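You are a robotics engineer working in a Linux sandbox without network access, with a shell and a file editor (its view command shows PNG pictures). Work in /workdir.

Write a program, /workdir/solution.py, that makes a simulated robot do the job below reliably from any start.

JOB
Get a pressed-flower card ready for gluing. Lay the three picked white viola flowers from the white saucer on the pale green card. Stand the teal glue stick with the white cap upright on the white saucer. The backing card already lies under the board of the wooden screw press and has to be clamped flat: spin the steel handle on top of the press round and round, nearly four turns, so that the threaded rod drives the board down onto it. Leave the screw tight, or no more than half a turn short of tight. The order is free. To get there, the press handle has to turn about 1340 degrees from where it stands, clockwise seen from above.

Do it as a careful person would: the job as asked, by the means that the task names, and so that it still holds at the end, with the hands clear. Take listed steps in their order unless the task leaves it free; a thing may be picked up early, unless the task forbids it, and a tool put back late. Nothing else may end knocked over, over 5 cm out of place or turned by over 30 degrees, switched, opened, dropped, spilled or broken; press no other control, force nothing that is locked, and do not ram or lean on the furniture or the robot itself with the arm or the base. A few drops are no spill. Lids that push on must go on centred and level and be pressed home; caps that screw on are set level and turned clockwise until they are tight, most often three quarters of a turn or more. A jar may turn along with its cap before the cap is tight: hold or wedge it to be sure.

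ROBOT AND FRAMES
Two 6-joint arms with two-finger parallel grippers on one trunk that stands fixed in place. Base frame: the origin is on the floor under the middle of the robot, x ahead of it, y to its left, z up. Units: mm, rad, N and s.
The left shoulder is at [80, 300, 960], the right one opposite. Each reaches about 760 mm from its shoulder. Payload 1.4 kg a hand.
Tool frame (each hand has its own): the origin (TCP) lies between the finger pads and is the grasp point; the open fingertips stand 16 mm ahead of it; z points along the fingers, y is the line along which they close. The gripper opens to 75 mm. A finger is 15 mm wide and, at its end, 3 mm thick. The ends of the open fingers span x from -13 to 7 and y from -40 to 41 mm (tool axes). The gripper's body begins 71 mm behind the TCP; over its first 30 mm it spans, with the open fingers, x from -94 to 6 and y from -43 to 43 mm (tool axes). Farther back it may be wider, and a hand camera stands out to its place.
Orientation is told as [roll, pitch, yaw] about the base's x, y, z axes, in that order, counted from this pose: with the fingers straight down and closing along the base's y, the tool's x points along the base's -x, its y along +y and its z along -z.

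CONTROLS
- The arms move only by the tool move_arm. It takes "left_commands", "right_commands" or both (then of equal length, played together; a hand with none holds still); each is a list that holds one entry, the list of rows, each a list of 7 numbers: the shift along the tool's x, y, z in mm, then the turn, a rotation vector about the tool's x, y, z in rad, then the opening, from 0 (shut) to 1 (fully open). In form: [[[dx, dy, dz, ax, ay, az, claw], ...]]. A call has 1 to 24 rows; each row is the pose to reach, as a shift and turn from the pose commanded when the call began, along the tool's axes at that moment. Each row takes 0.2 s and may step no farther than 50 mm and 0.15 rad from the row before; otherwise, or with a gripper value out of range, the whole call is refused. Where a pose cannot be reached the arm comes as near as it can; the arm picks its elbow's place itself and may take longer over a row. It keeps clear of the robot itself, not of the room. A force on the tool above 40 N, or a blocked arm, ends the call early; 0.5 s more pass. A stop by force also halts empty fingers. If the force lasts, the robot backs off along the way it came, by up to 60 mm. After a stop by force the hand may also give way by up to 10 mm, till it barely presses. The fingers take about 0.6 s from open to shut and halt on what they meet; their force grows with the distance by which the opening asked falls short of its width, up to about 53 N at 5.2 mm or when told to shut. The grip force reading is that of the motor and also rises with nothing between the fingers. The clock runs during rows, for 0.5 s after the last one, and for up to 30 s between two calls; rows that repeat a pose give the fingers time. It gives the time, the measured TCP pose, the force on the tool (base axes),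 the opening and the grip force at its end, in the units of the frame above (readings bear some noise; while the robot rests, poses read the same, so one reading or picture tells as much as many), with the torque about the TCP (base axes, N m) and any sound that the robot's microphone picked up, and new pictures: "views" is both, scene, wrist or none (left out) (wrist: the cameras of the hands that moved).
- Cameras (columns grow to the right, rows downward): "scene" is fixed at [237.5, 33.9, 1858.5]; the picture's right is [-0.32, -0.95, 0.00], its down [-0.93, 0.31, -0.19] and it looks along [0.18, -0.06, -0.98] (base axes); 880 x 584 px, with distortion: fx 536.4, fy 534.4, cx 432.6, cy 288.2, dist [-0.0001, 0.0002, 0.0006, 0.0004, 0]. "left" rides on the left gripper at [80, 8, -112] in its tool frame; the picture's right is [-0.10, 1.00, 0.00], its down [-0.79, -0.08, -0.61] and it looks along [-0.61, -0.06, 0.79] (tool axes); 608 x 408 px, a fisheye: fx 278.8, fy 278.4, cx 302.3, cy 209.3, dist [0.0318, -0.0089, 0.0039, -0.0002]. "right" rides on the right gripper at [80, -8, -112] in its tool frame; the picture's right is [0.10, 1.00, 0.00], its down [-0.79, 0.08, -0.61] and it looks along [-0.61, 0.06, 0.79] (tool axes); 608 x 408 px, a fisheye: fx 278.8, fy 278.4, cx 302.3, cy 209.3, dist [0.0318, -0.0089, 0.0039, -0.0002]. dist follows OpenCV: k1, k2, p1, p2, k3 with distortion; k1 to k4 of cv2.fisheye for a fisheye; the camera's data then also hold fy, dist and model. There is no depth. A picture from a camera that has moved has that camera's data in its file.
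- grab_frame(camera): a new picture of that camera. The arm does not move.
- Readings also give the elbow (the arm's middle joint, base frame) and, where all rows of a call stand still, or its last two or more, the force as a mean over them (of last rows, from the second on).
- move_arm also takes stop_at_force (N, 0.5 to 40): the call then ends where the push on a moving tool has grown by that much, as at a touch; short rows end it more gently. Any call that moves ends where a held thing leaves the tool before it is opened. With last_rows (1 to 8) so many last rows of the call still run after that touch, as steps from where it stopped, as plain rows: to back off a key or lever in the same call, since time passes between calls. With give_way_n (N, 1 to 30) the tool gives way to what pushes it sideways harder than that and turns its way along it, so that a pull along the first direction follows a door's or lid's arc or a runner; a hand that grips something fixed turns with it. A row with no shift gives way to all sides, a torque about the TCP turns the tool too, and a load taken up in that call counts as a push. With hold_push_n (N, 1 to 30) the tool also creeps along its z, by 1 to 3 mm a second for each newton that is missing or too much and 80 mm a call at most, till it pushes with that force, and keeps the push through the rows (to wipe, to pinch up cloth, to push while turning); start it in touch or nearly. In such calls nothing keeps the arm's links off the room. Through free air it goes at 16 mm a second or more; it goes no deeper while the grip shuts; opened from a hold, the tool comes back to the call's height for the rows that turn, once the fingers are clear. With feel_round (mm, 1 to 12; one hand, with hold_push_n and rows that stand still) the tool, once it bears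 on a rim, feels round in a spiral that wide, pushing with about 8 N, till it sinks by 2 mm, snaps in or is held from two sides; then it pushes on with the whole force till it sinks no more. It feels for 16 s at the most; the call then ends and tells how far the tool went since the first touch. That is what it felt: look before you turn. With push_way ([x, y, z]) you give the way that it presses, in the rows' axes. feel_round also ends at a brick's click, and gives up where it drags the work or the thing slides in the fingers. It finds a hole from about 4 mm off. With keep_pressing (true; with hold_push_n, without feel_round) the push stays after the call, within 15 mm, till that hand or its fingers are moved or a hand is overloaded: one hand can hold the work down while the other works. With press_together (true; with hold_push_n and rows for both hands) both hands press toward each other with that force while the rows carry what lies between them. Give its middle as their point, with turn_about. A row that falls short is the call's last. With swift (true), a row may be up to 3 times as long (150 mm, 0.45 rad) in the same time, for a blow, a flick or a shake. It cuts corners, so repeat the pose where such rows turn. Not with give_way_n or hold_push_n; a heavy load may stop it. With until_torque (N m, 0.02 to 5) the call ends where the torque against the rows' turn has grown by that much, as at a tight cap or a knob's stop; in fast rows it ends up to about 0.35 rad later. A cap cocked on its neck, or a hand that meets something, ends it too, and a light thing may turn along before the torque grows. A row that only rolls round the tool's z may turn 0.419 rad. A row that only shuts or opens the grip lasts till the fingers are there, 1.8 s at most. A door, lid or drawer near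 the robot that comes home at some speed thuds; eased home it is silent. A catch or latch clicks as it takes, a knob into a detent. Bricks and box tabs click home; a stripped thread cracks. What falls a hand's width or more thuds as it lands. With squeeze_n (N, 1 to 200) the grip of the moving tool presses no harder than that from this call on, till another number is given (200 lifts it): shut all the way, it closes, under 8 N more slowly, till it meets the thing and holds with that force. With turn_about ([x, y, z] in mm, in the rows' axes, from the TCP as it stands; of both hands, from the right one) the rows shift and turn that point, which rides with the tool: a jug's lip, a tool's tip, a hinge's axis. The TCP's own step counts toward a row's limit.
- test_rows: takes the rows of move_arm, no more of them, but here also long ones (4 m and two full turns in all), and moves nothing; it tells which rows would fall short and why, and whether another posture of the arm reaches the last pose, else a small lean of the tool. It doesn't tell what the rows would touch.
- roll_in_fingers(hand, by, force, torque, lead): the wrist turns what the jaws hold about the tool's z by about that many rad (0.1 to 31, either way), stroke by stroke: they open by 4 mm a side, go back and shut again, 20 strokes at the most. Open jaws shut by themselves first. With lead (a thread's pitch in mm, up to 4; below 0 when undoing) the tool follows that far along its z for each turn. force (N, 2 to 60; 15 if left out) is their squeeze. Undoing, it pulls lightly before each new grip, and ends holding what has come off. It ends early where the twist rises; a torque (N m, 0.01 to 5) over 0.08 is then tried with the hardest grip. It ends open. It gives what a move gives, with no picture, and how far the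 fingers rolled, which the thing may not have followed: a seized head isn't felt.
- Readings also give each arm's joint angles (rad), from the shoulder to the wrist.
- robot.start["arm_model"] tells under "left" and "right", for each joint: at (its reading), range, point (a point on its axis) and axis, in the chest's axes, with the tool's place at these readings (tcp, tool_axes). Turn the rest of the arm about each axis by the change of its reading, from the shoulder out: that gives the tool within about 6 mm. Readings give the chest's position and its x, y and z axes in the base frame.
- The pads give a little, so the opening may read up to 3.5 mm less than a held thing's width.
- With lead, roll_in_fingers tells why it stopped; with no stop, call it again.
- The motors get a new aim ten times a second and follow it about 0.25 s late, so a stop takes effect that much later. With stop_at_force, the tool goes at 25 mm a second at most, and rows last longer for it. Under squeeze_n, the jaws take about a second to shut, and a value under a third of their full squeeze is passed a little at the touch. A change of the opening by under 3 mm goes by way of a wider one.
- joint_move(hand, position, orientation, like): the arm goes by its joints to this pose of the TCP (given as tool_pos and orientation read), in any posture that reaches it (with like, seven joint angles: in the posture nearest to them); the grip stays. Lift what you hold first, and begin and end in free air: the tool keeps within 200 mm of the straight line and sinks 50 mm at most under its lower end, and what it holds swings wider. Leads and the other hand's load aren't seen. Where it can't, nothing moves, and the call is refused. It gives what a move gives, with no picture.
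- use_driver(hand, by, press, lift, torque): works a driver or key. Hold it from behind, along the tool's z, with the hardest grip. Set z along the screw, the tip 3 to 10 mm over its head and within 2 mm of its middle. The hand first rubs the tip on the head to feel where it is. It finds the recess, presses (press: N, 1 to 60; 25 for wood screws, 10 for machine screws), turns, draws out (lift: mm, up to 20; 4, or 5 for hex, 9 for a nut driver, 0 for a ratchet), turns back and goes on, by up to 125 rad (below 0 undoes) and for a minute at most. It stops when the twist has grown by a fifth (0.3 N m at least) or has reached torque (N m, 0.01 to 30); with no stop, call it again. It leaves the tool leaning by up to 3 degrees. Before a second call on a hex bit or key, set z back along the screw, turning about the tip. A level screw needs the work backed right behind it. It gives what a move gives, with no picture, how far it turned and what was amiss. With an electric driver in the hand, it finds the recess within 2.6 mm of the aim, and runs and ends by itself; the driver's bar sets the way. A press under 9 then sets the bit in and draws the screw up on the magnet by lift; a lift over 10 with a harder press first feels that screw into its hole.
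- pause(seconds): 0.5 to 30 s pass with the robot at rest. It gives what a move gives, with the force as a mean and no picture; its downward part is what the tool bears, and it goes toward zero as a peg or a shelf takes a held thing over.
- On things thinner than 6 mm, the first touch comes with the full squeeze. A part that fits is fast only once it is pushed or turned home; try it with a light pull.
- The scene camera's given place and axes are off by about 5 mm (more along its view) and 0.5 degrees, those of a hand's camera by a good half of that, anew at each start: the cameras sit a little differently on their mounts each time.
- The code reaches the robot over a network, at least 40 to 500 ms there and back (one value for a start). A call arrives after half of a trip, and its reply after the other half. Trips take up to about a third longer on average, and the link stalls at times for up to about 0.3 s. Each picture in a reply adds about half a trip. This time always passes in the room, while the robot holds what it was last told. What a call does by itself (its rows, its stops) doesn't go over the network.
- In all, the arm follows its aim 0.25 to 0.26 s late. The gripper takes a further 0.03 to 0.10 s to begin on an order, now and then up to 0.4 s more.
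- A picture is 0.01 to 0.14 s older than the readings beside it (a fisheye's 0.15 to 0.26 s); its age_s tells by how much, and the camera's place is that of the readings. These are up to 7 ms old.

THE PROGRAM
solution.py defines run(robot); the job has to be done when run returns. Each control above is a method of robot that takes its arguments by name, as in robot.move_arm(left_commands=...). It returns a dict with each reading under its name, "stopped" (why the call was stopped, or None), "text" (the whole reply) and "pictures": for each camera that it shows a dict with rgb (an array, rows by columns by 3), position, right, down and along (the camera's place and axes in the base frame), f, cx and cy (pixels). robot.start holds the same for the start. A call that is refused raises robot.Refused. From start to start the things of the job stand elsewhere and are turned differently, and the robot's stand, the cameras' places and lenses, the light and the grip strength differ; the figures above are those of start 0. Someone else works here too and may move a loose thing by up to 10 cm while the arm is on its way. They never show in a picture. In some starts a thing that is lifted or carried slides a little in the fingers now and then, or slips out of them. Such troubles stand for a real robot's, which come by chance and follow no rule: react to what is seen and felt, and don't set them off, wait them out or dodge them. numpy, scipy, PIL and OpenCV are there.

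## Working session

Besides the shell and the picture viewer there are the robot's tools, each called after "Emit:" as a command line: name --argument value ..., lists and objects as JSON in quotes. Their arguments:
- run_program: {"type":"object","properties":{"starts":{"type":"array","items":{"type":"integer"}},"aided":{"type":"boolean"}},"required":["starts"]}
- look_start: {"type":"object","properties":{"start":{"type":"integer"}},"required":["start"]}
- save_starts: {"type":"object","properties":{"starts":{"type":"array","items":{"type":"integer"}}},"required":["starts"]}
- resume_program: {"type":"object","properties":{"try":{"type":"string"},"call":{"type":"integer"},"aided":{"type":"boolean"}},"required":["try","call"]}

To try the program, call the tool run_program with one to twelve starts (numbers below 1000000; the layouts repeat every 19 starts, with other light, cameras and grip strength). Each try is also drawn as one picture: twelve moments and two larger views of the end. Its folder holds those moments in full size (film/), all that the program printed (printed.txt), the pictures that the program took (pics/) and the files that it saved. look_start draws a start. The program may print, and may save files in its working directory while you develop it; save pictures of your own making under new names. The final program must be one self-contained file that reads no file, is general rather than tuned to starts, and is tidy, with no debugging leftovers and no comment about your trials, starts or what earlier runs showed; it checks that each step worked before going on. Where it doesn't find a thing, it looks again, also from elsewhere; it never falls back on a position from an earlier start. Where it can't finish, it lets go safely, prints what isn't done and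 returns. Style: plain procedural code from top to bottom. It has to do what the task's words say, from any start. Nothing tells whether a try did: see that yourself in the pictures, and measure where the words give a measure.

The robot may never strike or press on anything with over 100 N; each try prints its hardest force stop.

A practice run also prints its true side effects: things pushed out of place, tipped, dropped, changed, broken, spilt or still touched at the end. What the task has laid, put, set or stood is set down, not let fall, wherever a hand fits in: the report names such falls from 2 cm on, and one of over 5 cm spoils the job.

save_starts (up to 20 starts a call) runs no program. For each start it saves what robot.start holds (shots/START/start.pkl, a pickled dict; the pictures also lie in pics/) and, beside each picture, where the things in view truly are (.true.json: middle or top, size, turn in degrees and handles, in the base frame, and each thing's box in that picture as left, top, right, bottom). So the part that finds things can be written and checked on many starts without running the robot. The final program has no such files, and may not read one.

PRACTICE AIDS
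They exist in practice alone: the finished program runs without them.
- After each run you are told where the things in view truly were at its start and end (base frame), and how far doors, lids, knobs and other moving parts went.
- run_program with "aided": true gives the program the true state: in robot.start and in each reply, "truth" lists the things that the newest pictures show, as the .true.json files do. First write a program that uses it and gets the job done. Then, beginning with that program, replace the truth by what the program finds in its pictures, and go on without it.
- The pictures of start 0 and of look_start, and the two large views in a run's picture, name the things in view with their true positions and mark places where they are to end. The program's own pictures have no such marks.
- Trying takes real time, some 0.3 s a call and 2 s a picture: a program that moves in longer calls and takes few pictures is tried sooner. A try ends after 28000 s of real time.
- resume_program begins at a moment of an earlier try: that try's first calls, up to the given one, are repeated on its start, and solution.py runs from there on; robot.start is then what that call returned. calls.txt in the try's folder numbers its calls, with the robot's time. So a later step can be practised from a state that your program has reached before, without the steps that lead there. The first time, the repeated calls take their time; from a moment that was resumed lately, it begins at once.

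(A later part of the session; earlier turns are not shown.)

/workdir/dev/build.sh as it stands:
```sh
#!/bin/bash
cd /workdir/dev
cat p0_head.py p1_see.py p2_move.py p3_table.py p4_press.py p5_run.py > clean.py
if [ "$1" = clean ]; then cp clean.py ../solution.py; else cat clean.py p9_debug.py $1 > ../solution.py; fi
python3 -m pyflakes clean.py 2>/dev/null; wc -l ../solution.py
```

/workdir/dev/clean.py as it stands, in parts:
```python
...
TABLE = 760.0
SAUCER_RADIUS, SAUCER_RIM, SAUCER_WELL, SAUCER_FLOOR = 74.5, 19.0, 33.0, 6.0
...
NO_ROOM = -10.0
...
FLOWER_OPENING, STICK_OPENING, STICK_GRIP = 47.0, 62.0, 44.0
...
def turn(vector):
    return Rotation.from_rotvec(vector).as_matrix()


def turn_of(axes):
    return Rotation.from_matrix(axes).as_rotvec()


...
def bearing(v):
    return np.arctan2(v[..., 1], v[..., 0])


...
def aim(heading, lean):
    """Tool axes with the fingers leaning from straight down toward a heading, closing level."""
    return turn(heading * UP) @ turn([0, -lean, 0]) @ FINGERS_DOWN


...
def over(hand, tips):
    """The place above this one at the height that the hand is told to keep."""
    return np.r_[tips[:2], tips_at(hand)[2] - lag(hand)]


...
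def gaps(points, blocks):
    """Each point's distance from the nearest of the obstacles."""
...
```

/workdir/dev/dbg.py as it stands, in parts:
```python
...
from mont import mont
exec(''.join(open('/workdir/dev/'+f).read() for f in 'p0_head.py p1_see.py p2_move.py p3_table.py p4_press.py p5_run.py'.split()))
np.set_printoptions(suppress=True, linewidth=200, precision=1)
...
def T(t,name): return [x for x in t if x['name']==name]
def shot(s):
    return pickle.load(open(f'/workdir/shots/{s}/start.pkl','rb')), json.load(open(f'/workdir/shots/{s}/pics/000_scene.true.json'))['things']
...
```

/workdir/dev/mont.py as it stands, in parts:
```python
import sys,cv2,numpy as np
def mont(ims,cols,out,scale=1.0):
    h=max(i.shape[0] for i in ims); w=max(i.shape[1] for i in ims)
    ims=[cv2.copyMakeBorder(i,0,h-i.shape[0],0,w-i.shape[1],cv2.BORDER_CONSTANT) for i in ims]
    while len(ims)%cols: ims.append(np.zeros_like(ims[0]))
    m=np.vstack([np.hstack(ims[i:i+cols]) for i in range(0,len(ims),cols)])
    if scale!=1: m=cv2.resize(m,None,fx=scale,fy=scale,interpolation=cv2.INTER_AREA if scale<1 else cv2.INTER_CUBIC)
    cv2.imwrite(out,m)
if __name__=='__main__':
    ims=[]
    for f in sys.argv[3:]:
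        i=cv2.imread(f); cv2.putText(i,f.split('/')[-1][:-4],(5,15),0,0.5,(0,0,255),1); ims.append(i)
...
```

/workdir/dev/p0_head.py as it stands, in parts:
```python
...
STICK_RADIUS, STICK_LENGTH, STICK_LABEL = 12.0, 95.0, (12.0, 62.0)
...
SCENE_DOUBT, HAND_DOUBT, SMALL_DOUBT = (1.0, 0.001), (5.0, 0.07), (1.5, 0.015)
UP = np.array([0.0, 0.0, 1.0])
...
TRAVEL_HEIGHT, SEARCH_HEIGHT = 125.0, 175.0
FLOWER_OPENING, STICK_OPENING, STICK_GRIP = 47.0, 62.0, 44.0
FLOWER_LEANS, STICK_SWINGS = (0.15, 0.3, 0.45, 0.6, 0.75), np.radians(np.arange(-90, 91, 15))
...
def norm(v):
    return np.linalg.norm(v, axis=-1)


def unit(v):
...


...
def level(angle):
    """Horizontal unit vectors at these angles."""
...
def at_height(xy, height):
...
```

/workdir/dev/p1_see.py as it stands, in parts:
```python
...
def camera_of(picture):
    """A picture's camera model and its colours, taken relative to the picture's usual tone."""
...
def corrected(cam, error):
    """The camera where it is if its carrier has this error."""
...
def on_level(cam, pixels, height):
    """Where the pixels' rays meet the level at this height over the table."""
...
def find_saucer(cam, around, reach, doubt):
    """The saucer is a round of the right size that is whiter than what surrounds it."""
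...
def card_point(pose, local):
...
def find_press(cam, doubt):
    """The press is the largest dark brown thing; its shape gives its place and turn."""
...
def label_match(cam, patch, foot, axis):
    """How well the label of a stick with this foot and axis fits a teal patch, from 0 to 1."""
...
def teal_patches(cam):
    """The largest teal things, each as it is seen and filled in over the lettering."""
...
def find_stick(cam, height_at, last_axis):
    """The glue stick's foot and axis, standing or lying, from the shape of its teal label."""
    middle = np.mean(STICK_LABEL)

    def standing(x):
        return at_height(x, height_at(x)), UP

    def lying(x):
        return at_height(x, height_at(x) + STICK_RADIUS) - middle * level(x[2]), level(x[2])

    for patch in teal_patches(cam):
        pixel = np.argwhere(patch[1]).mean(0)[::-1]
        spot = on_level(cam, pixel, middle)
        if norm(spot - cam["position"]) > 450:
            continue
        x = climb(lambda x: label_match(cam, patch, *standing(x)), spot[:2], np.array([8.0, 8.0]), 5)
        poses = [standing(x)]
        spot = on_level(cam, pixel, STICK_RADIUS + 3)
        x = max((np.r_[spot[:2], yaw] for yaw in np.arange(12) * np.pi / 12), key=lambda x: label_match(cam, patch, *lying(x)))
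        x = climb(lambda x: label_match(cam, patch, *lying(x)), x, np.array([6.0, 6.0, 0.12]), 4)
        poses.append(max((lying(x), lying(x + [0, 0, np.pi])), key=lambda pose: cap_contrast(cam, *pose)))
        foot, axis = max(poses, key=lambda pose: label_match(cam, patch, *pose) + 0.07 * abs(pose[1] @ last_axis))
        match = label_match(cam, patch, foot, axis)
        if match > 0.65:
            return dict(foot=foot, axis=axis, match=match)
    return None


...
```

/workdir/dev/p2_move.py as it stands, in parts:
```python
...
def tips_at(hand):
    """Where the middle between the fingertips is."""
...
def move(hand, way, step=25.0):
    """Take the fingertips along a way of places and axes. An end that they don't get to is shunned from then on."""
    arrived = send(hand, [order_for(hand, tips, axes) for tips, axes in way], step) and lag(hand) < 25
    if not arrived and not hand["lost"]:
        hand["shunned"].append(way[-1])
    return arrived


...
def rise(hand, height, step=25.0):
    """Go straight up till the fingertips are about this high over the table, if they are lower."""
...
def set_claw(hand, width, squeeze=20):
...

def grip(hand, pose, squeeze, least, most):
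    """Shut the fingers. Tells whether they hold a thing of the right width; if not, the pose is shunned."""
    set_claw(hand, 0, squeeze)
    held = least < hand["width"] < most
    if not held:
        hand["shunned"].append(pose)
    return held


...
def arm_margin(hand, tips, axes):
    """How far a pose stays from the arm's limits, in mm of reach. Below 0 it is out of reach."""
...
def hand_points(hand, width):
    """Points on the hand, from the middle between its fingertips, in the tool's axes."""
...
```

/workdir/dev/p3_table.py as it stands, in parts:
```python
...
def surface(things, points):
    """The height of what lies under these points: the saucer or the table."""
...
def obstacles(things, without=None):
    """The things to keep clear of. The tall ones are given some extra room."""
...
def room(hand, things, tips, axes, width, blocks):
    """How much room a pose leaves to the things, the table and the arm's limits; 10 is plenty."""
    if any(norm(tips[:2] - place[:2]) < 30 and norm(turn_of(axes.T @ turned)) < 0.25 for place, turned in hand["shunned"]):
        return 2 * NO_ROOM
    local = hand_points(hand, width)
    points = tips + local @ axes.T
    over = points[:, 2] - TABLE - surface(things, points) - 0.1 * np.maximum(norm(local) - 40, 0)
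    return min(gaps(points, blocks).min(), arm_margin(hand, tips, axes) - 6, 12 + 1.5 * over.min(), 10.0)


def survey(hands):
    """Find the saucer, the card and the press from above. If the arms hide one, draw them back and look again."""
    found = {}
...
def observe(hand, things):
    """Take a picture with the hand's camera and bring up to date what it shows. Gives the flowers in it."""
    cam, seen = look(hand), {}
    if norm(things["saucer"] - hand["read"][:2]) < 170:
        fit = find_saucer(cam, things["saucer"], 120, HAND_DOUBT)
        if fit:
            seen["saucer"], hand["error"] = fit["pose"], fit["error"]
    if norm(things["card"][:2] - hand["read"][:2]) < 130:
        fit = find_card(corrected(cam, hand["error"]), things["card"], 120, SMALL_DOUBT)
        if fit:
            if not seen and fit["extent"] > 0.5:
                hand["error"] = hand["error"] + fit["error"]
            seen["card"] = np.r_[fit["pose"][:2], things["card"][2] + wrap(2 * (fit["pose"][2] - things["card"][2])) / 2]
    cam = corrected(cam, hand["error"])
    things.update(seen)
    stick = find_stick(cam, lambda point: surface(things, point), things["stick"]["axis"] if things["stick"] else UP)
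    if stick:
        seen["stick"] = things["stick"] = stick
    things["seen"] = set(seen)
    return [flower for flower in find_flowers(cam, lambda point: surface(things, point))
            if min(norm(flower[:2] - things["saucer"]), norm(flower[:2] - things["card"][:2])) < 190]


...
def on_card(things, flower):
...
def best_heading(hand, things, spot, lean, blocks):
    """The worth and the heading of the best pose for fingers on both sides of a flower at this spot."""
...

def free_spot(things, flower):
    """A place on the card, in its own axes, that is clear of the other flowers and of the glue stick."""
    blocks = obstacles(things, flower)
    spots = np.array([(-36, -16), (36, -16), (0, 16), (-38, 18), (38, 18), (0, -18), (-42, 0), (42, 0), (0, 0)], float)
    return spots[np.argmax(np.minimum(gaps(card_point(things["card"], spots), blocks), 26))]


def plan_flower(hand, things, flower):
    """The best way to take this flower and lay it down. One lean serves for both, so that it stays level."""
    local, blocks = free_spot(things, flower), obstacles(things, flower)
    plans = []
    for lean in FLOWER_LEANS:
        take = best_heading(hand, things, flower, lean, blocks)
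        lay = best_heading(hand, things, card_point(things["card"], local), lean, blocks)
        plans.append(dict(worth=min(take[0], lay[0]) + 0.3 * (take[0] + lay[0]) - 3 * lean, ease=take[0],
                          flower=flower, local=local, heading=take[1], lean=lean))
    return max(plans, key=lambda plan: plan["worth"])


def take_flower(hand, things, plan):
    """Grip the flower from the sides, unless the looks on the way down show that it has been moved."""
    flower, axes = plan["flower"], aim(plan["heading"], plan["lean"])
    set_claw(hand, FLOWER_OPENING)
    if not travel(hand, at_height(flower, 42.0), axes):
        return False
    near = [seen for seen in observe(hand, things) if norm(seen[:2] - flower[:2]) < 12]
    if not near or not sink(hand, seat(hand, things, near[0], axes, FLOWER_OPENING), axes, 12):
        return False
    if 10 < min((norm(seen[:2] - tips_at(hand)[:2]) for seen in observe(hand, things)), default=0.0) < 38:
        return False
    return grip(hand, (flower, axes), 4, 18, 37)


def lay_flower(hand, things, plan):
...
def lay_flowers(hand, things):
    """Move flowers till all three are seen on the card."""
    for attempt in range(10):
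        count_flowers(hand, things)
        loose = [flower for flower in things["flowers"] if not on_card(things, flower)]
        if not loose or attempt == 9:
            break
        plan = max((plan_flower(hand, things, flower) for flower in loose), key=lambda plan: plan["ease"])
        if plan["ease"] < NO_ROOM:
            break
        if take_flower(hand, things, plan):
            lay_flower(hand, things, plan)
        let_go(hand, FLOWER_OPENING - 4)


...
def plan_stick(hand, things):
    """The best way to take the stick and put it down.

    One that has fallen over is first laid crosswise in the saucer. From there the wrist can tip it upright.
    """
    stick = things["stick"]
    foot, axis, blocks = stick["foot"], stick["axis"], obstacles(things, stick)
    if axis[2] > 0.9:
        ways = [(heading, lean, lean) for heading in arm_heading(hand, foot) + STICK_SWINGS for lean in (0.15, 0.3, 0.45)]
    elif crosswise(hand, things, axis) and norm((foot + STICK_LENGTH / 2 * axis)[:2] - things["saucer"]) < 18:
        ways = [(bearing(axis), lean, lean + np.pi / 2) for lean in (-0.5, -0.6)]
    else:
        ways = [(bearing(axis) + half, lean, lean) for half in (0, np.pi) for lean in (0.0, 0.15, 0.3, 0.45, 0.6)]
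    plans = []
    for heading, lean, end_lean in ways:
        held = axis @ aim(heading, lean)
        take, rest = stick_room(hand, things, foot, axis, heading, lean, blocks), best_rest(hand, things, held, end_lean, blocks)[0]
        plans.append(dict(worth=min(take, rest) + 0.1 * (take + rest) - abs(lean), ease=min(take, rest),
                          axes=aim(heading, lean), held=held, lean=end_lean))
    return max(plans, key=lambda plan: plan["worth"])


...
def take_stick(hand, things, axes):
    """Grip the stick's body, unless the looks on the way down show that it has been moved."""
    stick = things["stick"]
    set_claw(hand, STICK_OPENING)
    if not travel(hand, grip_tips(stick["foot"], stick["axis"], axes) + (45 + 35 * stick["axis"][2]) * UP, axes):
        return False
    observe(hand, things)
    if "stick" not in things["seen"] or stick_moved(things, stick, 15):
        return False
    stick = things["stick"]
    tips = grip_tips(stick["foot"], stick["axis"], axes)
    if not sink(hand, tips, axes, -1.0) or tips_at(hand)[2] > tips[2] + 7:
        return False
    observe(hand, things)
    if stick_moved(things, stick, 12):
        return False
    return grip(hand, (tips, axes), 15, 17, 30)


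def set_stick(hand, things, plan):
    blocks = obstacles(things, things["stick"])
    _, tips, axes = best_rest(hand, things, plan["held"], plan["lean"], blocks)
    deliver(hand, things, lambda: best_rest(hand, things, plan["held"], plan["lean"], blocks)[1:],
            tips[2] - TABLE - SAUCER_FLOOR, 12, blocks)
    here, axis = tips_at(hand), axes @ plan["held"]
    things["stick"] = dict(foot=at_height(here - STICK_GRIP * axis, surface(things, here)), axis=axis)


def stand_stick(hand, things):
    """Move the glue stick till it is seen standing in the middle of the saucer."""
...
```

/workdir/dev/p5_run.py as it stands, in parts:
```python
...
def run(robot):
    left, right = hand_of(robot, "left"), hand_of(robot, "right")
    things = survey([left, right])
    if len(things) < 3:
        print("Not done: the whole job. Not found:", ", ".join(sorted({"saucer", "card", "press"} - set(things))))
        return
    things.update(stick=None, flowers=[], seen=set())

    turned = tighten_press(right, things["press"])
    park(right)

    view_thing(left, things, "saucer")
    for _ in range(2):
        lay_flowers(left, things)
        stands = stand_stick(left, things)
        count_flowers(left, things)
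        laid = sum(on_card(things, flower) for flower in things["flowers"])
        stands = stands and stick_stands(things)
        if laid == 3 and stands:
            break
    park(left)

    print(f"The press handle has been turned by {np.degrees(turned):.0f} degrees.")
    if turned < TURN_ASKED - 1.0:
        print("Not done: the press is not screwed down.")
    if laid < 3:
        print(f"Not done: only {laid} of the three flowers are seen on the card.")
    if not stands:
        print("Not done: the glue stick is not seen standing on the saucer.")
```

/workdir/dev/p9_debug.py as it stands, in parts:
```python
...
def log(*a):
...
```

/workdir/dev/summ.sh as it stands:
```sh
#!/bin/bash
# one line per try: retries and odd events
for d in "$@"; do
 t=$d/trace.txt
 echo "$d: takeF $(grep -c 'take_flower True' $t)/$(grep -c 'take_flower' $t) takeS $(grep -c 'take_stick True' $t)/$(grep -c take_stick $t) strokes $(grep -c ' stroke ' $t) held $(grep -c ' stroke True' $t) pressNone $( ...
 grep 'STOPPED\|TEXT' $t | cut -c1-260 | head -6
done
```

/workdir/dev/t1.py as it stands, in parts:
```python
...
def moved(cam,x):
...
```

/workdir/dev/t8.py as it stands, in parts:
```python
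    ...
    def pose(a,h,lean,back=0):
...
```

```bash
cd /workdir/dev && python3 mont.py 3 0.7 ../runs/015_start443/pics/{230,246,255,125}_left.png ../runs/015_start25/pics/{318,198}_left.png
```

```text
(no output)
```

View /tmp/m.png

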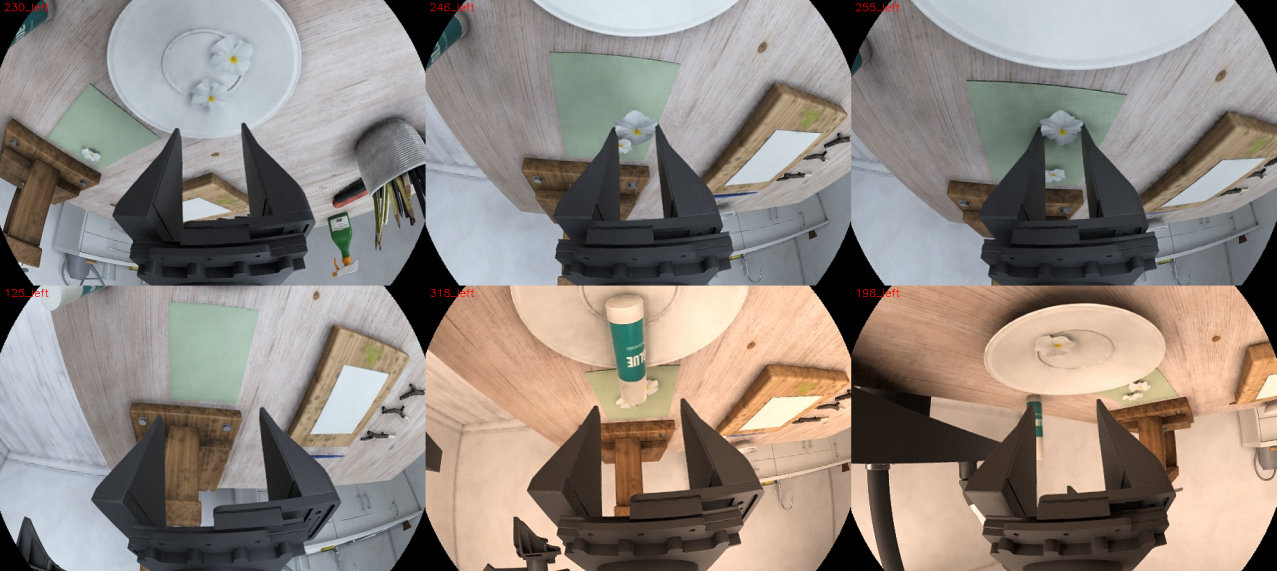

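```bash
cd /workdir/dev && python3 - <<'E'
def sub(f,a,b):
    s=open(f).read(); assert s.count(a)==1,(f,a,s.count(a)); open(f,'w').write(s.replace(a,b))
sub('p1_see.py','''        return at_height(x, height_at(x) + STICK_RADIUS) - middle * level(x[2]), level(x[2])

    for patch in teal_patches(cam):
        pixel = np.argwhere(patch[1]).mean(0)[::-1]
        spot = on_level(cam, pixel, middle)
''','''        under = at_height(x, 0.0) + np.outer([-1, 1], [15, 25, 35, 45])[..., None] * level(x[2])
        back, front = height_at(under).max(1)
        axis = unit(level(x[2]) + (front - back) / 60 * UP)
        return at_height(x, (back + front) / 2 + STICK_RADIUS) - middle * axis, axis

    for patch in teal_patches(cam):
        pixels = np.argwhere(patch[1])[:, ::-1]
        pixel = pixels.mean(0)
        spot = on_level(cam, pixel, middle)
''')
sub('p1_see.py','''        foot, axis = max(poses, key=lambda pose: label_match(cam, patch, *pose) + 0.07 * abs(pose[1] @ last_axis))
''','''        # A label that the picture's edge cuts off doesn't tell whether the stick has fallen over.
        trust = 1.0 if pixels[:, 1].min() < 2 or norm(pixels - cam["centre"]).max() > 295 else 0.07
        foot, axis = max(poses, key=lambda pose: label_match(cam, patch, *pose) + trust * abs(pose[1] @ last_axis))
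''')
sub('p3_table.py','''        fit = find_saucer(cam, things["saucer"], 120, HAND_DOUBT)
        if fit:
            seen["saucer"], hand["error"] = fit["pose"], fit["error"]
''','''        fit = find_saucer(corrected(cam, hand["error"]), things["saucer"], 120, HAND_DOUBT)
        if fit:
            seen["saucer"], hand["error"] = fit["pose"], hand["error"] + fit["error"]
''')
s=open('p3_table.py').read()
a=s.index('def free_spot('); b=s.index('def take_flower(')
s=s[:a]+'''def plan_flower(hand, things, flower):
    """The best way to take this flower and a free spot to lay it on. One lean serves for both, so that it stays level."""
    blocks, plans = obstacles(things, flower), []
    for lean in FLOWER_LEANS:
        take, heading = best_heading(hand, things, flower, lean, blocks)
        for local in CARD_SPOTS:
            spot = card_point(things["card"], local)
            lay = best_heading(hand, things, spot, lean, blocks)[0]
            cost = np.interp(gaps(spot, blocks), [0, 19, 35], [90, 3, 0]) + np.interp(lean, [0, 0.45, 0.75], [0, 1.5, 6])
            plans.append(dict(worth=min(take, lay) + 0.3 * (take + lay) - cost, ease=take,
                              flower=flower, local=local, heading=heading, lean=lean))
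    return max(plans, key=lambda plan: plan["worth"])


'''+s[b:]
open('p3_table.py','w').write(s)
sub('p0_head.py','''FLOWER_OPENING, STICK_OPENING''','''CARD_SPOTS = np.array([(x, y) for x in (-41.0, 0.0, 41.0) for y in (-19.0, 19.0)])
FLOWER_OPENING, STICK_OPENING''')
E
cat > t44.py <<'E'
exec(open('dbg.py').read())
def sim(s,err):
    st,t=shot(s)
    sau=np.array(T(t,'saucer')[0]['centre'][:2]); c=T(t,'green mount board')[0]; card=np.r_[c.get('top',c.get('centre'))[:2],np.radians(c['yaw'])]
    press=np.r_[sau+[268,-297],np.radians(45)]
    fit=find_press(camera_of(st['pictures']['scene']),SCENE_DOUBT)
    if fit: press=fit['pose']
    things=dict(saucer=sau,card=card,press=press,stick=dict(foot=at_height(sau+[-43,-142],0),axis=UP),flowers=[at_height(sau+o,10) for o in ([-18,18],[-11,-25],[24,10])])
    hand=dict(side=1,error=np.array(err),shunned=[])
    out=[]; t0=time.time()
    for k in range(3):
        loose=[f for f in things['flowers'] if not on_card(things,f)]
        p=max((plan_flower(hand,things,f) for f in loose),key=lambda p:p['ease'])
        spot=card_point(card,p['local']); lay=best_heading(hand,things,spot,p['lean'],obstacles(things,p['flower']))
        out.append('%s l%.2f t%.1f y%.1f'%(p['local'].astype(int),p['lean'],p['ease'],lay[0]))
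        things['flowers']=[f for f in things['flowers'] if f is not p['flower']]+[spot+3*UP]
    return '%2d card %s  '%(s,card[:2])+' | '.join(out)+'  %.1fs'%(time.time()-t0)
for s in range(19): print(sim(s,[-8,0.08,0.08] if s==6 else [0,0.02,0.0]))
E
python3 t44.py
```

```text
 0 card [450.  47.]  [-41 -19] l0.15 t9.4 y10.0 | [ 0 19] l0.30 t8.8 y10.0 | [ 41 -19] l0.15 t7.6 y8.9  3.5s
 1 card [512. -14.]  [ 41 -19] l0.30 t9.6 y9.7 | [-41 -19] l0.45 t8.7 y10.0 | [  0 -19] l0.30 t8.1 y9.2  3.5s
 2 card [511. 122.]  [-41 -19] l0.15 t9.6 y10.0 | [ 41 -19] l0.30 t8.7 y10.0 | [ 0 19] l0.15 t7.7 y9.7  3.5s
 3 card [464.  45.]  [41 19] l0.15 t9.4 y10.0 | [  0 -19] l0.15 t8.5 y9.2 | [ 41 -19] l0.45 t7.7 y6.3  3.4s
 4 card [518.  88.]  [  0 -19] l0.15 t9.4 y10.0 | [-41  19] l0.30 t8.8 y10.0 | [41 19] l0.15 t7.6 y9.3  3.4s
 5 card [460.   6.]  [-41 -19] l0.15 t9.3 y9.7 | [ 41 -19] l0.15 t8.8 y9.0 | [  0 -19] l0.15 t7.7 y9.3  3.4s
 6 card [480.  64.]  [ 41 -19] l0.15 t9.4 y10.0 | [ 0 19] l0.15 t8.5 y9.3 | [  0 -19] l0.15 t7.6 y5.3  3.5s
 7 card [521.  26.]  [ 41 -19] l0.15 t9.4 y10.0 | [-41 -19] l0.45 t8.7 y10.0 | [ 0 19] l0.45 t8.2 y10.0  3.5s
 8 card [381. -50.]  [-41 -19] l0.15 t9.3 y10.0 | [41 19] l0.15 t8.8 y10.0 | [  0 -19] l0.15 t7.7 y9.6  3.4s
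 9 card [494. 107.]  [-41  19] l0.15 t9.6 y10.0 | [ 41 -19] l0.30 t8.7 y10.0 | [  0 -19] l0.15 t7.7 y9.6  3.5s
10 card [491.   7.]  [-41  19] l0.15 t9.4 y10.0 | [41 19] l0.30 t8.9 y10.0 | [  0 -19] l0.45 t8.2 y9.9  3.3s
11 card [545. 103.]  [  0 -19] l0.15 t9.6 y9.9 | [-41  19] l0.45 t8.7 y10.0 | [ 41 -19] l0.15 t7.7 y9.4  3.4s
12 card [426.  -6.]  [ 41 -19] l0.15 t9.4 y9.7 | [ 0 19] l0.30 t8.8 y9.4 | [-41 -19] l0.15 t7.6 y9.0  3.3s
13 card [406.  71.]  [-41 -19] l0.15 t9.3 y10.0 | [ 41 -19] l0.15 t8.9 y9.3 | [ 0 19] l0.15 t8.2 y9.2  3.3s
14 card [513. 148.]  [ 41 -19] l0.15 t9.6 y10.0 | [ 0 19] l0.15 t8.6 y9.9 | [-41  19] l0.15 t7.9 y9.3  3.3s
15 card [486.  43.]  [-41 -19] l0.15 t9.4 y9.9 | [ 41 -19] l0.15 t8.5 y9.2 | [  0 -19] l0.15 t7.6 y9.3  3.3s
16 card [542. 153.]  [-41 -19] l0.15 t9.6 y10.0 | [ 0 19] l0.30 t8.7 y10.0 | [ 41 -19] l0.15 t7.7 y10.0  3.4s
17 card [522. 100.]  [  0 -19] l0.15 t9.4 y10.0 | [41 19] l0.15 t8.5 y10.0 | [-41  19] l0.30 t7.6 y9.3  3.4s
18 card [482.  49.]  [-41 -19] l0.15 t9.3 y10.0 | [ 41 -19] l0.15 t8.8 y9.4 | [  0 -19] l0.15 t7.7 y9.6  3.4s
```

```bash
cd /workdir/dev && python3 - <<'E'
def sub(f,a,b):
    s=open(f).read(); assert s.count(a)==1,(f,a,s.count(a)); open(f,'w').write(s.replace(a,b))
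sub('p2_move.py','''        hand["shunned"].append(way[-1])
''','''        hand["shunned"].append((*way[-1], 30.0))
''')
sub('p2_move.py','''def grip(hand, pose, squeeze, least, most):
    """Shut the fingers. Tells whether they hold a thing of the right width; if not, the pose is shunned."""
    set_claw(hand, 0, squeeze)
    held = least < hand["width"] < most
    if not held:
        hand["shunned"].append(pose)
    return held
''','''def grip(hand, squeeze, least, most):
    """Shut the fingers. Tells whether they hold a thing of the right width."""
    set_claw(hand, 0, squeeze)
    return least < hand["width"] < most
''')
sub('p3_table.py','''    """How much room a pose leaves to the things, the table and the arm's limits; 10 is plenty."""
    if any(norm(tips[:2] - place[:2]) < 30 and norm(turn_of(axes.T @ turned)) < 0.25 for place, turned in hand["shunned"]):
        return 2 * NO_ROOM
    local = hand_points(hand, width)
    points = tips + local @ axes.T
    over = points[:, 2] - TABLE - surface(things, points) - 0.1 * np.maximum(norm(local) - 40, 0)
    return min(gaps(points, blocks).min(), arm_margin(hand, tips, axes) - 6, 12 + 1.5 * over.min(), 10.0)
''','''    """How much room a pose leaves to the things, the table and the arm's limits; 10 is plenty.

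    A pose counts for less where one like it has come to nothing.
    """
    local = hand_points(hand, width)
    points = tips + local @ axes.T
    aloft = points[:, 2] - TABLE - surface(things, points) - 0.1 * np.maximum(norm(local) - 40, 0)
    distrust = sum(cost for place, turned, cost in hand["shunned"]
                   if norm(tips[:2] - place[:2]) < 30 and norm(turn_of(axes.T @ turned)) < 0.25)
    return min(gaps(points, blocks).min(), arm_margin(hand, tips, axes) - 6, 12 + 1.5 * aloft.min(), 10.0) - distrust
''')
sub('p3_table.py','''                              flower=flower, local=local, heading=heading, lean=lean))''','''                              flower=flower, local=local, axes=aim(heading, lean), lean=lean))''')
sub('p3_table.py','''def take_flower(hand, things, plan):
    """Grip the flower from the sides, unless the looks on the way down show that it has been moved."""
    flower, axes = plan["flower"], aim(plan["heading"], plan["lean"])
''','''def take_flower(hand, things, flower, axes):
    """Grip the flower from the sides, unless the looks on the way down show that it has been moved."""
''')
sub('p3_table.py','''norm(seen[:2] - flower[:2]) < 12]''','''norm(seen[:2] - flower[:2]) < 15]''')
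sub('p3_table.py','''    return grip(hand, (flower, axes), 4, 18, 37)''','''    return grip(hand, 4, 18, 37)''')
sub('p3_table.py','''        if take_flower(hand, things, plan):
            lay_flower(hand, things, plan)
''','''        if take_flower(hand, things, plan["flower"], plan["axes"]):
            lay_flower(hand, things, plan)
        else:
            hand["shunned"].append((plan["flower"], plan["axes"], 6.0))
''')
sub('p3_table.py','''    return grip(hand, (tips, axes), 15, 17, 30)''','''    return grip(hand, 15, 17, 30)''')
sub('p3_table.py','''ways = [(bearing(axis), lean, lean + np.pi / 2) for lean in (-0.5, -0.6)]''','''ways = [(bearing(axis), lean, lean + np.arccos(axis[2])) for lean in (-0.5, -0.6)]''')
sub('p3_table.py','''                          axes=aim(heading, lean), held=held, lean=end_lean))''','''                          tips=foot + STICK_GRIP * axis, axes=aim(heading, lean), held=held, lean=end_lean))''')
sub('p3_table.py','''            set_stick(hand, things, plan)
        let_go''','''            set_stick(hand, things, plan)
        else:
            hand["shunned"].append((plan["tips"], plan["axes"], 6.0))
        let_go''')
sub('p5_run.py','''        stands = stand_stick(left, things)
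''','''        vacant = all(norm(flower[:2] - things["saucer"]) > SAUCER_WELL for flower in things["flowers"])
        stands = vacant and stand_stick(left, things)
''')
E
cat > e5.py <<'E'
# test only: no press; the stick is let go tilted half way so that the lying-stick recovery gets exercised
def tighten_press(hand, press): return 0.0
_set_stick = set_stick
DROP = [True]
def set_stick(hand, things, plan):
    if not DROP[0]:
        return _set_stick(hand, things, plan)
    DROP[0] = False
    rng = np.random.default_rng(int(things["saucer"][0] * 1000) % 100000)
    rise(hand, 66, 10)
    here = tips_at(hand)
    share, way = rng.uniform(0, 1.0), rng.uniform(0, 2 * np.pi)
    spot = here + share * np.r_[things["saucer"] - here[:2], 0]
    axes = turn(np.r_[hand["error"][1:], 0]) @ hand["axes"]
    move(hand, [(spot, turn(0.4 * level(np.array(way))) @ axes)], 16)
    log("INJECT drop at", spot, "way", np.degrees(way))
    set_claw(hand, 75)
E
./build.sh e5.py
```

```text
1267 ../solution.py
```

Emit:
run_program --starts '[25,0,1,2]' --aided true

```text
start 25: the program ran to its end; ended at 362 s after 236 calls; force stops 0; side effects: glue tipped; picture: runs/016_start25/film.png
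truly, at the start (base frame, mm): picked viola flower middle [336.0, 202.0, 769.0], turned 135.0 degrees; green mount board top [480.0, 64.0, 761.0], turned 134.0 degrees; picked viola flower middle [343.0, 159.0, 769.0], turned 135.0 degrees; picked viola flower middle [378.0, 194.0, 769.0], turned 135.0 degrees; glue stick middle [311.0, 42.0, 802.0], turned 135.0 degrees; saucer middle [354.0, 184.0, 770.0], turned 135.0 degrees; press handle middle [613.0, -103.0, 981.0], turned to 1080.0 degrees (shut 0.0, open 2520.0); pencil with a grey lead middle [383.0, 424.0, 833.0], turned -87.0 degrees; pencil with a brown lead middle [369.0, 425.0, 834.0], turned -121.0 degrees; eight-b graphite pencil middle [351.0, 434.0, 842.0], turned -95.0 degrees; pencil with a green lead middle [416.0, 440.0, 838.0], turned 18.0 degrees; charcoal pencil middle [344.0, 440.0, 847.0], turned 57.0 degrees; pencil with a violet lead middle [425.0, 456.0, 842.0], turned -23.0 degrees; pencil with a yellow lead middle [361.0, 447.0, 821.0], turned -99.0 degrees; pencil with a slate grey lead middle [345.0, 453.0, 844.0], turned -122.0 degrees; four-b graphite pencil middle [337.0, 453.0, 844.0], turned -159.0 degrees
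truly, at the end (base frame, mm): picked viola flower middle [431.0, 80.0, 764.0], turned 116.0 degrees; green mount board top [477.0, 66.0, 761.0], turned 134.0 degrees; picked viola flower middle [467.0, 54.0, 764.0], turned -92.0 degrees; picked viola flower middle [455.0, 109.0, 764.0], turned 86.0 degrees; glue stick middle [353.0, 189.0, 783.0], turned 162.0 degrees; saucer middle [353.0, 185.0, 770.0], turned 135.0 degrees; press handle middle [613.0, -103.0, 981.0], turned to 1080.0 degrees (shut 0.0, open 2520.0); pencil with a grey lead middle [383.0, 424.0, 833.0], turned -87.0 degrees; pencil with a brown lead middle [369.0, 425.0, 834.0], turned -121.0 degrees; eight-b graphite pencil middle [351.0, 434.0, 842.0], turned -95.0 degrees; pencil with a green lead middle [416.0, 440.0, 838.0], turned 18.0 degrees; pencil with a violet lead middle [425.0, 456.0, 842.0], turned -23.0 degrees; pencil with a sky blue lead middle [428.0, 464.0, 843.0], turned -4.0 degrees; pencil with a yellow lead middle [361.0, 447.0, 821.0], turned -99.0 degrees; pencil with a light blue lead middle [414.0, 474.0, 827.0], turned 32.0 degrees; pencil with an orange lead middle [405.0, 475.0, 826.0], turned 36.0 degrees
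truly, parts that move: press handle turns from 0 (shut) to 2520 (open) degrees: 1080 at the start, 1080 to 1080 on the way, 1080 at the end; press platen slides from 0 (shut) to 70 (open) mm: 30 at the start, 30 to 30 on the way, 30 at the end
The press handle has been turned by 0 degrees.
Not done: the press is not screwed down.
Not done: the glue stick is not seen standing on the saucer.

start 0: the program ran to its end; ended at 325 s after 223 calls; force stops 0; side effects: none; picture: runs/016_start0/film.png
truly, at the start (base frame, mm): picked viola flower middle [336.0, 202.0, 769.0], turned 135.0 degrees; green mount board top [450.0, 47.0, 761.0], turned -47.0 degrees; picked viola flower middle [343.0, 159.0, 769.0], turned 135.0 degrees; picked viola flower middle [378.0, 194.0, 769.0], turned 135.0 degrees; glue stick middle [311.0, 42.0, 802.0], turned 135.0 degrees; saucer middle [354.0, 184.0, 770.0], turned 135.0 degrees; press handle middle [613.0, -103.0, 981.0], turned to 1080.0 degrees (shut 0.0, open 2520.0); pencil with a grey lead middle [383.0, 424.0, 833.0], turned -87.0 degrees; pencil with a brown lead middle [369.0, 425.0, 834.0], turned -121.0 degrees; eight-b graphite pencil middle [351.0, 434.0, 842.0], turned -95.0 degrees; pencil with a green lead middle [416.0, 440.0, 838.0], turned 18.0 degrees; charcoal pencil middle [344.0, 440.0, 847.0], turned 57.0 degrees; pencil with a violet lead middle [425.0, 456.0, 842.0], turned -23.0 degrees; pencil with a slate grey lead middle [345.0, 453.0, 844.0], turned -122.0 degrees; pencil with a yellow lead middle [361.0, 447.0, 821.0], turned -99.0 degrees; four-b graphite pencil middle [337.0, 453.0, 844.0], turned -159.0 degrees
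truly, at the end (base frame, mm): picked viola flower middle [463.0, 3.0, 764.0], turned 144.0 degrees; green mount board top [446.0, 45.0, 761.0], turned -47.0 degrees; picked viola flower middle [405.0, 59.0, 764.0], turned -154.0 degrees; picked viola flower middle [456.0, 60.0, 764.0], turned 82.0 degrees; glue stick middle [356.0, 184.0, 808.0], turned -152.0 degrees; saucer middle [353.0, 185.0, 770.0], turned 137.0 degrees; press handle middle [613.0, -103.0, 981.0], turned to 1080.0 degrees (shut 0.0, open 2520.0); glue stick cap middle [356.0, 184.0, 847.0], turned -152.0 degrees; pencil with a grey lead middle [383.0, 424.0, 833.0], turned -87.0 degrees; charcoal pencil middle [344.0, 440.0, 847.0], turned 57.0 degrees; pencil with a brown lead middle [369.0, 425.0, 834.0], turned -121.0 degrees; eight-b graphite pencil middle [351.0, 434.0, 842.0], turned -95.0 degrees; pencil with a green lead middle [416.0, 440.0, 838.0], turned 18.0 degrees; pencil with a violet lead middle [425.0, 456.0, 842.0], turned -23.0 degrees; pencil with a sky blue lead middle [428.0, 464.0, 843.0], turned -4.0 degrees; pencil with a yellow lead middle [361.0, 447.0, 821.0], turned -99.0 degrees
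truly, parts that move: press handle turns from 0 (shut) to 2520 (open) degrees: 1080 at the start, 1080 to 1080 on the way, 1080 at the end; press platen slides from 0 (shut) to 70 (open) mm: 30 at the start, 30 to 30 on the way, 30 at the end
The press handle has been turned by 0 degrees.
Not done: the press is not screwed down.

start 1: the program ran to its end; ended at 508 s after 404 calls; force stops 0; side effects: none; picture: runs/016_start1/film.png
truly, at the start (base frame, mm): picked viola flower middle [407.0, 202.0, 769.0], turned 135.0 degrees; green mount board top [512.0, -14.0, 761.0], turned -132.0 degrees; picked viola flower middle [414.0, 159.0, 769.0], turned 135.0 degrees; picked viola flower middle [449.0, 194.0, 769.0], turned 135.0 degrees; glue stick middle [382.0, 42.0, 802.0], turned 135.0 degrees; saucer middle [424.0, 184.0, 770.0], turned 135.0 degrees; press handle middle [683.0, -103.0, 981.0], turned to 1080.0 degrees (shut 0.0, open 2520.0); charcoal pencil middle [414.0, 440.0, 847.0], turned 57.0 degrees; pencil with a brown lead middle [440.0, 425.0, 834.0], turned -121.0 degrees; eight-b graphite pencil middle [422.0, 434.0, 842.0], turned -95.0 degrees; pencil with a grey lead middle [453.0, 424.0, 833.0], turned -87.0 degrees; four-b graphite pencil middle [408.0, 453.0, 844.0], turned -159.0 degrees; pencil with a slate grey lead middle [416.0, 453.0, 844.0], turned -122.0 degrees; ebony graphite pencil middle [405.0, 461.0, 850.0], turned -171.0 degrees; pencil with a yellow lead middle [432.0, 447.0, 821.0], turned -99.0 degrees; two-b graphite pencil middle [405.0, 469.0, 847.0], turned 1.0 degrees
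truly, at the end (base frame, mm): picked viola flower middle [499.0, 2.0, 764.0], turned -160.0 degrees; green mount board top [512.0, -9.0, 761.0], turned -132.0 degrees; picked viola flower middle [528.0, 31.0, 764.0], turned -165.0 degrees; picked viola flower middle [469.0, -27.0, 764.0], turned 52.0 degrees; glue stick middle [429.0, 181.0, 808.0], turned 88.0 degrees; saucer middle [423.0, 184.0, 770.0], turned 135.0 degrees; press handle middle [683.0, -103.0, 981.0], turned to 1080.0 degrees (shut 0.0, open 2520.0); glue stick cap middle [429.0, 181.0, 847.0], turned 88.0 degrees; charcoal pencil middle [414.0, 440.0, 847.0], turned 57.0 degrees; eight-b graphite pencil middle [422.0, 434.0, 842.0], turned -95.0 degrees; pencil with a brown lead middle [440.0, 425.0, 834.0], turned -121.0 degrees; pencil with a grey lead middle [453.0, 424.0, 833.0], turned -87.0 degrees; four-b graphite pencil middle [408.0, 453.0, 844.0], turned -159.0 degrees; pencil with a slate grey lead middle [416.0, 453.0, 844.0], turned -122.0 degrees; pencil with a green lead middle [487.0, 440.0, 838.0], turned 18.0 degrees; pencil with a yellow lead middle [432.0, 447.0, 821.0], turned -99.0 degrees
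truly, parts that move: press handle turns from 0 (shut) to 2520 (open) degrees: 1080 at the start, 1080 to 1080 on the way, 1080 at the end; press platen slides from 0 (shut) to 70 (open) mm: 30 at the start, 30 to 30 on the way, 30 at the end
The press handle has been turned by 0 degrees.
Not done: the press is not screwed down.

start 2: the program ran to its end; ended at 252 s after 222 calls; force stops 0; side effects: none; picture: runs/016_start2/film.png
truly, at the start (base frame, mm): picked viola flower middle [371.0, 237.0, 769.0], turned 135.0 degrees; green mount board top [511.0, 122.0, 761.0], turned -141.0 degrees; picked viola flower middle [378.0, 194.0, 769.0], turned 135.0 degrees; picked viola flower middle [414.0, 230.0, 769.0], turned 135.0 degrees; glue stick middle [346.0, 78.0, 802.0], turned 135.0 degrees; saucer middle [389.0, 219.0, 770.0], turned 135.0 degrees; press handle middle [648.0, -68.0, 981.0], turned to 1080.0 degrees (shut 0.0, open 2520.0); pencil with a brown lead middle [404.0, 461.0, 834.0], turned -121.0 degrees; pencil with a grey lead middle [418.0, 460.0, 833.0], turned -87.0 degrees; eight-b graphite pencil middle [387.0, 469.0, 842.0], turned -95.0 degrees; charcoal pencil middle [379.0, 476.0, 847.0], turned 57.0 degrees; pencil with a green lead middle [452.0, 475.0, 838.0], turned 18.0 degrees; four-b graphite pencil middle [372.0, 488.0, 844.0], turned -159.0 degrees; pencil with a slate grey lead middle [380.0, 489.0, 844.0], turned -122.0 degrees; pencil with a yellow lead middle [397.0, 483.0, 821.0], turned -99.0 degrees; ebony graphite pencil middle [370.0, 496.0, 850.0], turned -171.0 degrees
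truly, at the end (base frame, mm): picked viola flower middle [521.0, 114.0, 764.0], turned -119.0 degrees; green mount board top [509.0, 126.0, 761.0], turned -140.0 degrees; picked viola flower middle [528.0, 166.0, 764.0], turned -127.0 degrees; picked viola flower middle [462.0, 112.0, 764.0], turned 82.0 degrees; glue stick middle [395.0, 222.0, 808.0], turned 34.0 degrees; saucer middle [390.0, 219.0, 770.0], turned 136.0 degrees; press handle middle [648.0, -68.0, 981.0], turned to 1080.0 degrees (shut 0.0, open 2520.0); glue stick cap middle [395.0, 222.0, 847.0], turned 34.0 degrees; charcoal pencil middle [379.0, 476.0, 847.0], turned 57.0 degrees; pencil with a brown lead middle [404.0, 461.0, 834.0], turned -121.0 degrees; pencil with a grey lead middle [418.0, 460.0, 833.0], turned -87.0 degrees; eight-b graphite pencil middle [387.0, 469.0, 842.0], turned -95.0 degrees; pencil with a green lead middle [452.0, 475.0, 838.0], turned 18.0 degrees; four-b graphite pencil middle [372.0, 488.0, 844.0], turned -159.0 degrees; pencil with a slate grey lead middle [380.0, 489.0, 844.0], turned -122.0 degrees; ebony graphite pencil middle [370.0, 496.0, 850.0], turned -171.0 degrees
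truly, parts that move: press handle turns from 0 (shut) to 2520 (open) degrees: 1080 at the start, 1080 to 1080 on the way, 1080 at the end; press platen slides from 0 (shut) to 70 (open) mm: 30 at the start, 30 to 30 on the way, 30 at the end
The press handle has been turned by 0 degrees.
Not done: the press is not screwed down.
```

```bash
cd /workdir/runs && ../dev/summ.sh 016_*; for s in 25 1; do echo == $s; sed -n '/INJECT/,$p' 016_start$s/trace.txt | grep "INJECT\|plan_stick\|take_stick\|set_stick\|carry\|sink\|true glue stick \[" | awk '/true glue/{l=$0;next}{if(/plan_stick/&&l)print l; print}' | sed 's/  */ /g' | cut -c1-190 | head -44; done
```

```text
016_start0: takeF 3/3 takeS 3/3 strokes 0 held 0 pressNone 0 saucerNone 10 cardNone 0 stop 0 text 0 | The press handle has been turned by 0 degrees. Not done: the press is not screwed down. 
016_start1: takeF 3/3 takeS 3/14 strokes 0 held 0 pressNone 0 saucerNone 7 cardNone 9 stop 0 text 1 | The press handle has been turned by 0 degrees. Not done: the press is not screwed down. 
 332.7 TEXT ['left hand out of reach, approached as far as the arm can: row 5 (row 5: joint 4 at its end (1 is at the shoulder); short by 5.0 mm and 0.0 rad)']
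016_start2: takeF 3/3 takeS 3/3 strokes 0 held 0 pressNone 0 saucerNone 11 cardNone 0 stop 0 text 0 | The press handle has been turned by 0 degrees. Not done: the press is not screwed down. 
016_start25: takeF 3/3 takeS 2/6 strokes 0 held 0 pressNone 0 saucerNone 12 cardNone 0 stop 0 text 0 | The press handle has been turned by 0 degrees. Not done: the press is not screwed down. Not done: the glue stick is not seen standing on the saucer. 
== 25
 205.9 INJECT drop at [297.5 30.6 824.9] way 12.320937799343078
 216.1 true glue stick [329.0, 0.0, 772.0] -168.0 90 
 216.1 plan_stick {'worth': 10.68, 'ease': 8.83, 'axes': 'h-77 l-0.00', 'lean': 0.0} tips [282.1 33.9 882.3] w 74.4
 230.8 sink True tips [312.7 -27.9 764.1] w 61.6 goal [312.7 -27.3 764.5]
 235.4 take_stick True tips [311.7 -26.3 761. ] w 22.8
 240.6 carry True tips [338.5 164.9 805.9] w 22.8
 254.8 sink True tips [348.6 175.3 769.7] w 22.8 goal [347.5 175.9 774. ]
 254.8 set_stick None tips [348.5 175.2 771.8] w 22.8
 266.2 true glue stick [353.0, 189.0, 783.0] 162.0 89 
 266.2 plan_stick {'worth': 9.97, 'ease': 8.77, 'axes': 'h-102 l-0.60', 'lean': 1.06} tips [335. 222. 882.4] w 74.8
 273.5 take_stick False tips [355.5 186. 824.8] w 61.8
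 284.3 true glue stick [353.0, 189.0, 783.0] 162.0 89 
 284.3 plan_stick {'worth': 3.42, 'ease': 2.82, 'axes': 'h-98 l-0.60', 'lean': 1.05} tips [320.8 220.5 882.9] w 74.8
 291.0 take_stick False tips [354.2 185.5 823.8] w 62.0
 301.5 true glue stick [353.0, 189.0, 783.0] 162.0 89 
 301.5 plan_stick {'worth': -3.23, 'ease': -3.22, 'axes': 'h-102 l-0.60', 'lean': 1.06} tips [320.7 218.4 884.8] w 74.8
 308.7 take_stick False tips [354. 185.2 824.4] w 62.0
 319.3 true glue stick [353.0, 189.0, 783.0] 162.0 89 
 319.3 plan_stick {'worth': -9.85, 'ease': -9.25, 'axes': 'h-103 l-0.60', 'lean': 1.04} tips [321.1 220.5 885.1] w 75.0
 326.5 take_stick False tips [354.1 183.6 826. ] w 62.0
 337.3 true glue stick [353.0, 189.0, 783.0] 162.0 89 
 337.3 plan_stick {'worth': -16.43, 'ease': -15.23, 'axes': 'h-102 l-0.60', 'lean': 1.06} tips [319.5 220.7 885.4] w 75.0
 351.8 true glue stick [353.0, 189.0, 783.0] 162.0 89 
 351.8 plan_stick {'worth': -16.44, 'ease': -15.23, 'axes': 'h-102 l-0.60', 'lean': 1.06} tips [341.5 227.9 885.2] w 75.0
== 1
 181.6 INJECT drop at [405.5 106. 824.5] way 300.4852554459158
 190.8 true glue stick [436.0, 69.0, 772.0] 50.0 90 
 190.8 plan_stick {'worth': 10.72, 'ease': 8.86, 'axes': 'h-45 l-0.00', 'lean': 0.0} tips [367.4 54.5 885.9] w 74.8
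 204.8 sink True tips [441.6 61.6 763.8] w 61.9 goal [440.5 62.8 764.5]
 204.8 take_stick False tips [441.6 61.6 763.8] w 61.9
 212.8 true glue stick [436.0, 69.0, 772.0] 50.0 90 
 212.8 plan_stick {'worth': 10.42, 'ease': 8.86, 'axes': 'h-43 l0.30', 'lean': 0.3} tips [441.2 54.7 878.6] w 74.8
 225.9 sink True tips [445.4 62.5 764.2] w 61.9 goal [443.9 63. 764.9]
 225.9 take_stick False tips [445.3 62.6 764.2] w 61.9
 234.3 true glue stick [436.0, 69.0, 772.0] 50.0 90 
 234.3 plan_stick {'worth': 10.12, 'ease': 8.86, 'axes': 'h-44 l0.60', 'lean': 0.6} tips [441.5 50.5 888.9] w 74.8
 239.3 take_stick False tips [445.1 58. 815.8] w 61.9
 247.5 true glue stick [436.0, 69.0, 772.0] 50.0 90 
 247.5 plan_stick {'worth': 5.09, 'ease': 3.82, 'axes': 'h-43 l-0.00', 'lean': 0.0} tips [446.7 47.9 888.2] w 74.8
 260.7 sink True tips [440.9 65.1 764.1] w 61.5 goal [441. 64.9 764.5]
 260.7 take_stick False tips [440.7 65.1 764.6] w 61.5
 269.1 true glue stick [436.0, 69.0, 772.0] 50.0 90 
 269.1 plan_stick {'worth': 4.78, 'ease': 3.81, 'axes': 'h-44 l0.30', 'lean': 0.3} tips [440.4 50.5 880.3] w 74.8
 281.8 sink True tips [444.8 62. 764.9] w 61.5 goal [444.1 62.3 764.9]
 281.8 take_stick False tips [444.6 62. 764.6] w 61.5
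 290.2 true glue stick [436.0, 69.0, 772.0] 50.0 90 
 290.2 plan_stick {'worth': 4.45, 'ease': 3.78, 'axes': 'h-46 l0.60', 'lean': 0.6} tips [443.3 50.4 888.3] w 74.8
 295.1 take_stick False tips [445.3 57.8 816.5] w 61.5
 315.2 true glue stick [436.0, 69.0, 772.0] 50.0 90 
 315.2 plan_stick {'worth': -1.51, 'ease': -2.18, 'axes': 'h-44 l-0.00', 'lean': 0.0} tips [382.5 107.8 886.4] w 74.8
 327.7 sink True tips [438.6 65.4 764.5] w 61.5 goal [439.4 64.5 764.5]
 327.7 take_stick False tips [438.5 65.4 765.3] w 61.5
 337.1 true glue stick [436.0, 69.0, 772.0] 50.0 90 
 337.1 plan_stick {'worth': -1.84, 'ease': -2.2, 'axes': 'h-45 l0.30', 'lean': 0.3} tips [439.6 51.2 879.2] w 74.8
 350.0 sink True tips [443.8 62.8 764.6] w 61.5 goal [444.3 62. 764.9]
 350.0 take_stick False tips [443.7 62.8 764.3] w 61.5
 358.4 true glue stick [436.0, 69.0, 772.0] 50.0 90 
 358.4 plan_stick {'worth': -2.11, 'ease': -2.18, 'axes': 'h-43 l0.60', 'lean': 0.6} tips [442.3 50.7 887.9] w 74.8
 363.0 take_stick False tips [445.1 57.9 815.3] w 61.5
 371.2 true glue stick [436.0, 69.0, 772.0] 50.0 90 
 371.2 plan_stick {'worth': -8.11, 'ease': -8.18, 'axes': 'h-43 l-0.00', 'lean': 0.0} tips [444.7 48.1 887.9] w 74.8
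 384.0 sink True tips [437.3 65.6 763.1] w 61.9 goal [438.5 64.7 764.5]
 384.0 take_stick False tips [437.3 65.7 762.8] w 61.9
 392.3 true glue stick [436.0, 69.0, 772.0] 50.0 90 
 392.3 plan_stick {'worth': -8.44, 'ease': -8.2, 'axes': 'h-45 l0.30', 'lean': 0.3} tips [438.3 49.5 878.8] w 74.8
 405.3 sink True tips [444.8 62.6 765.4] w 61.9 goal [443.8 62.2 764.9]
 405.3 take_stick False tips [444.6 62.6 765.8] w 61.9
 413.7 true glue stick [436.0, 69.0, 772.0] 50.0 90 
 413.7 plan_stick {'worth': -8.71, 'ease': -8.18, 'axes': 'h-43 l0.60', 'lean': 0.6} tips [443.2 49.6 888.8] w 74.8
```

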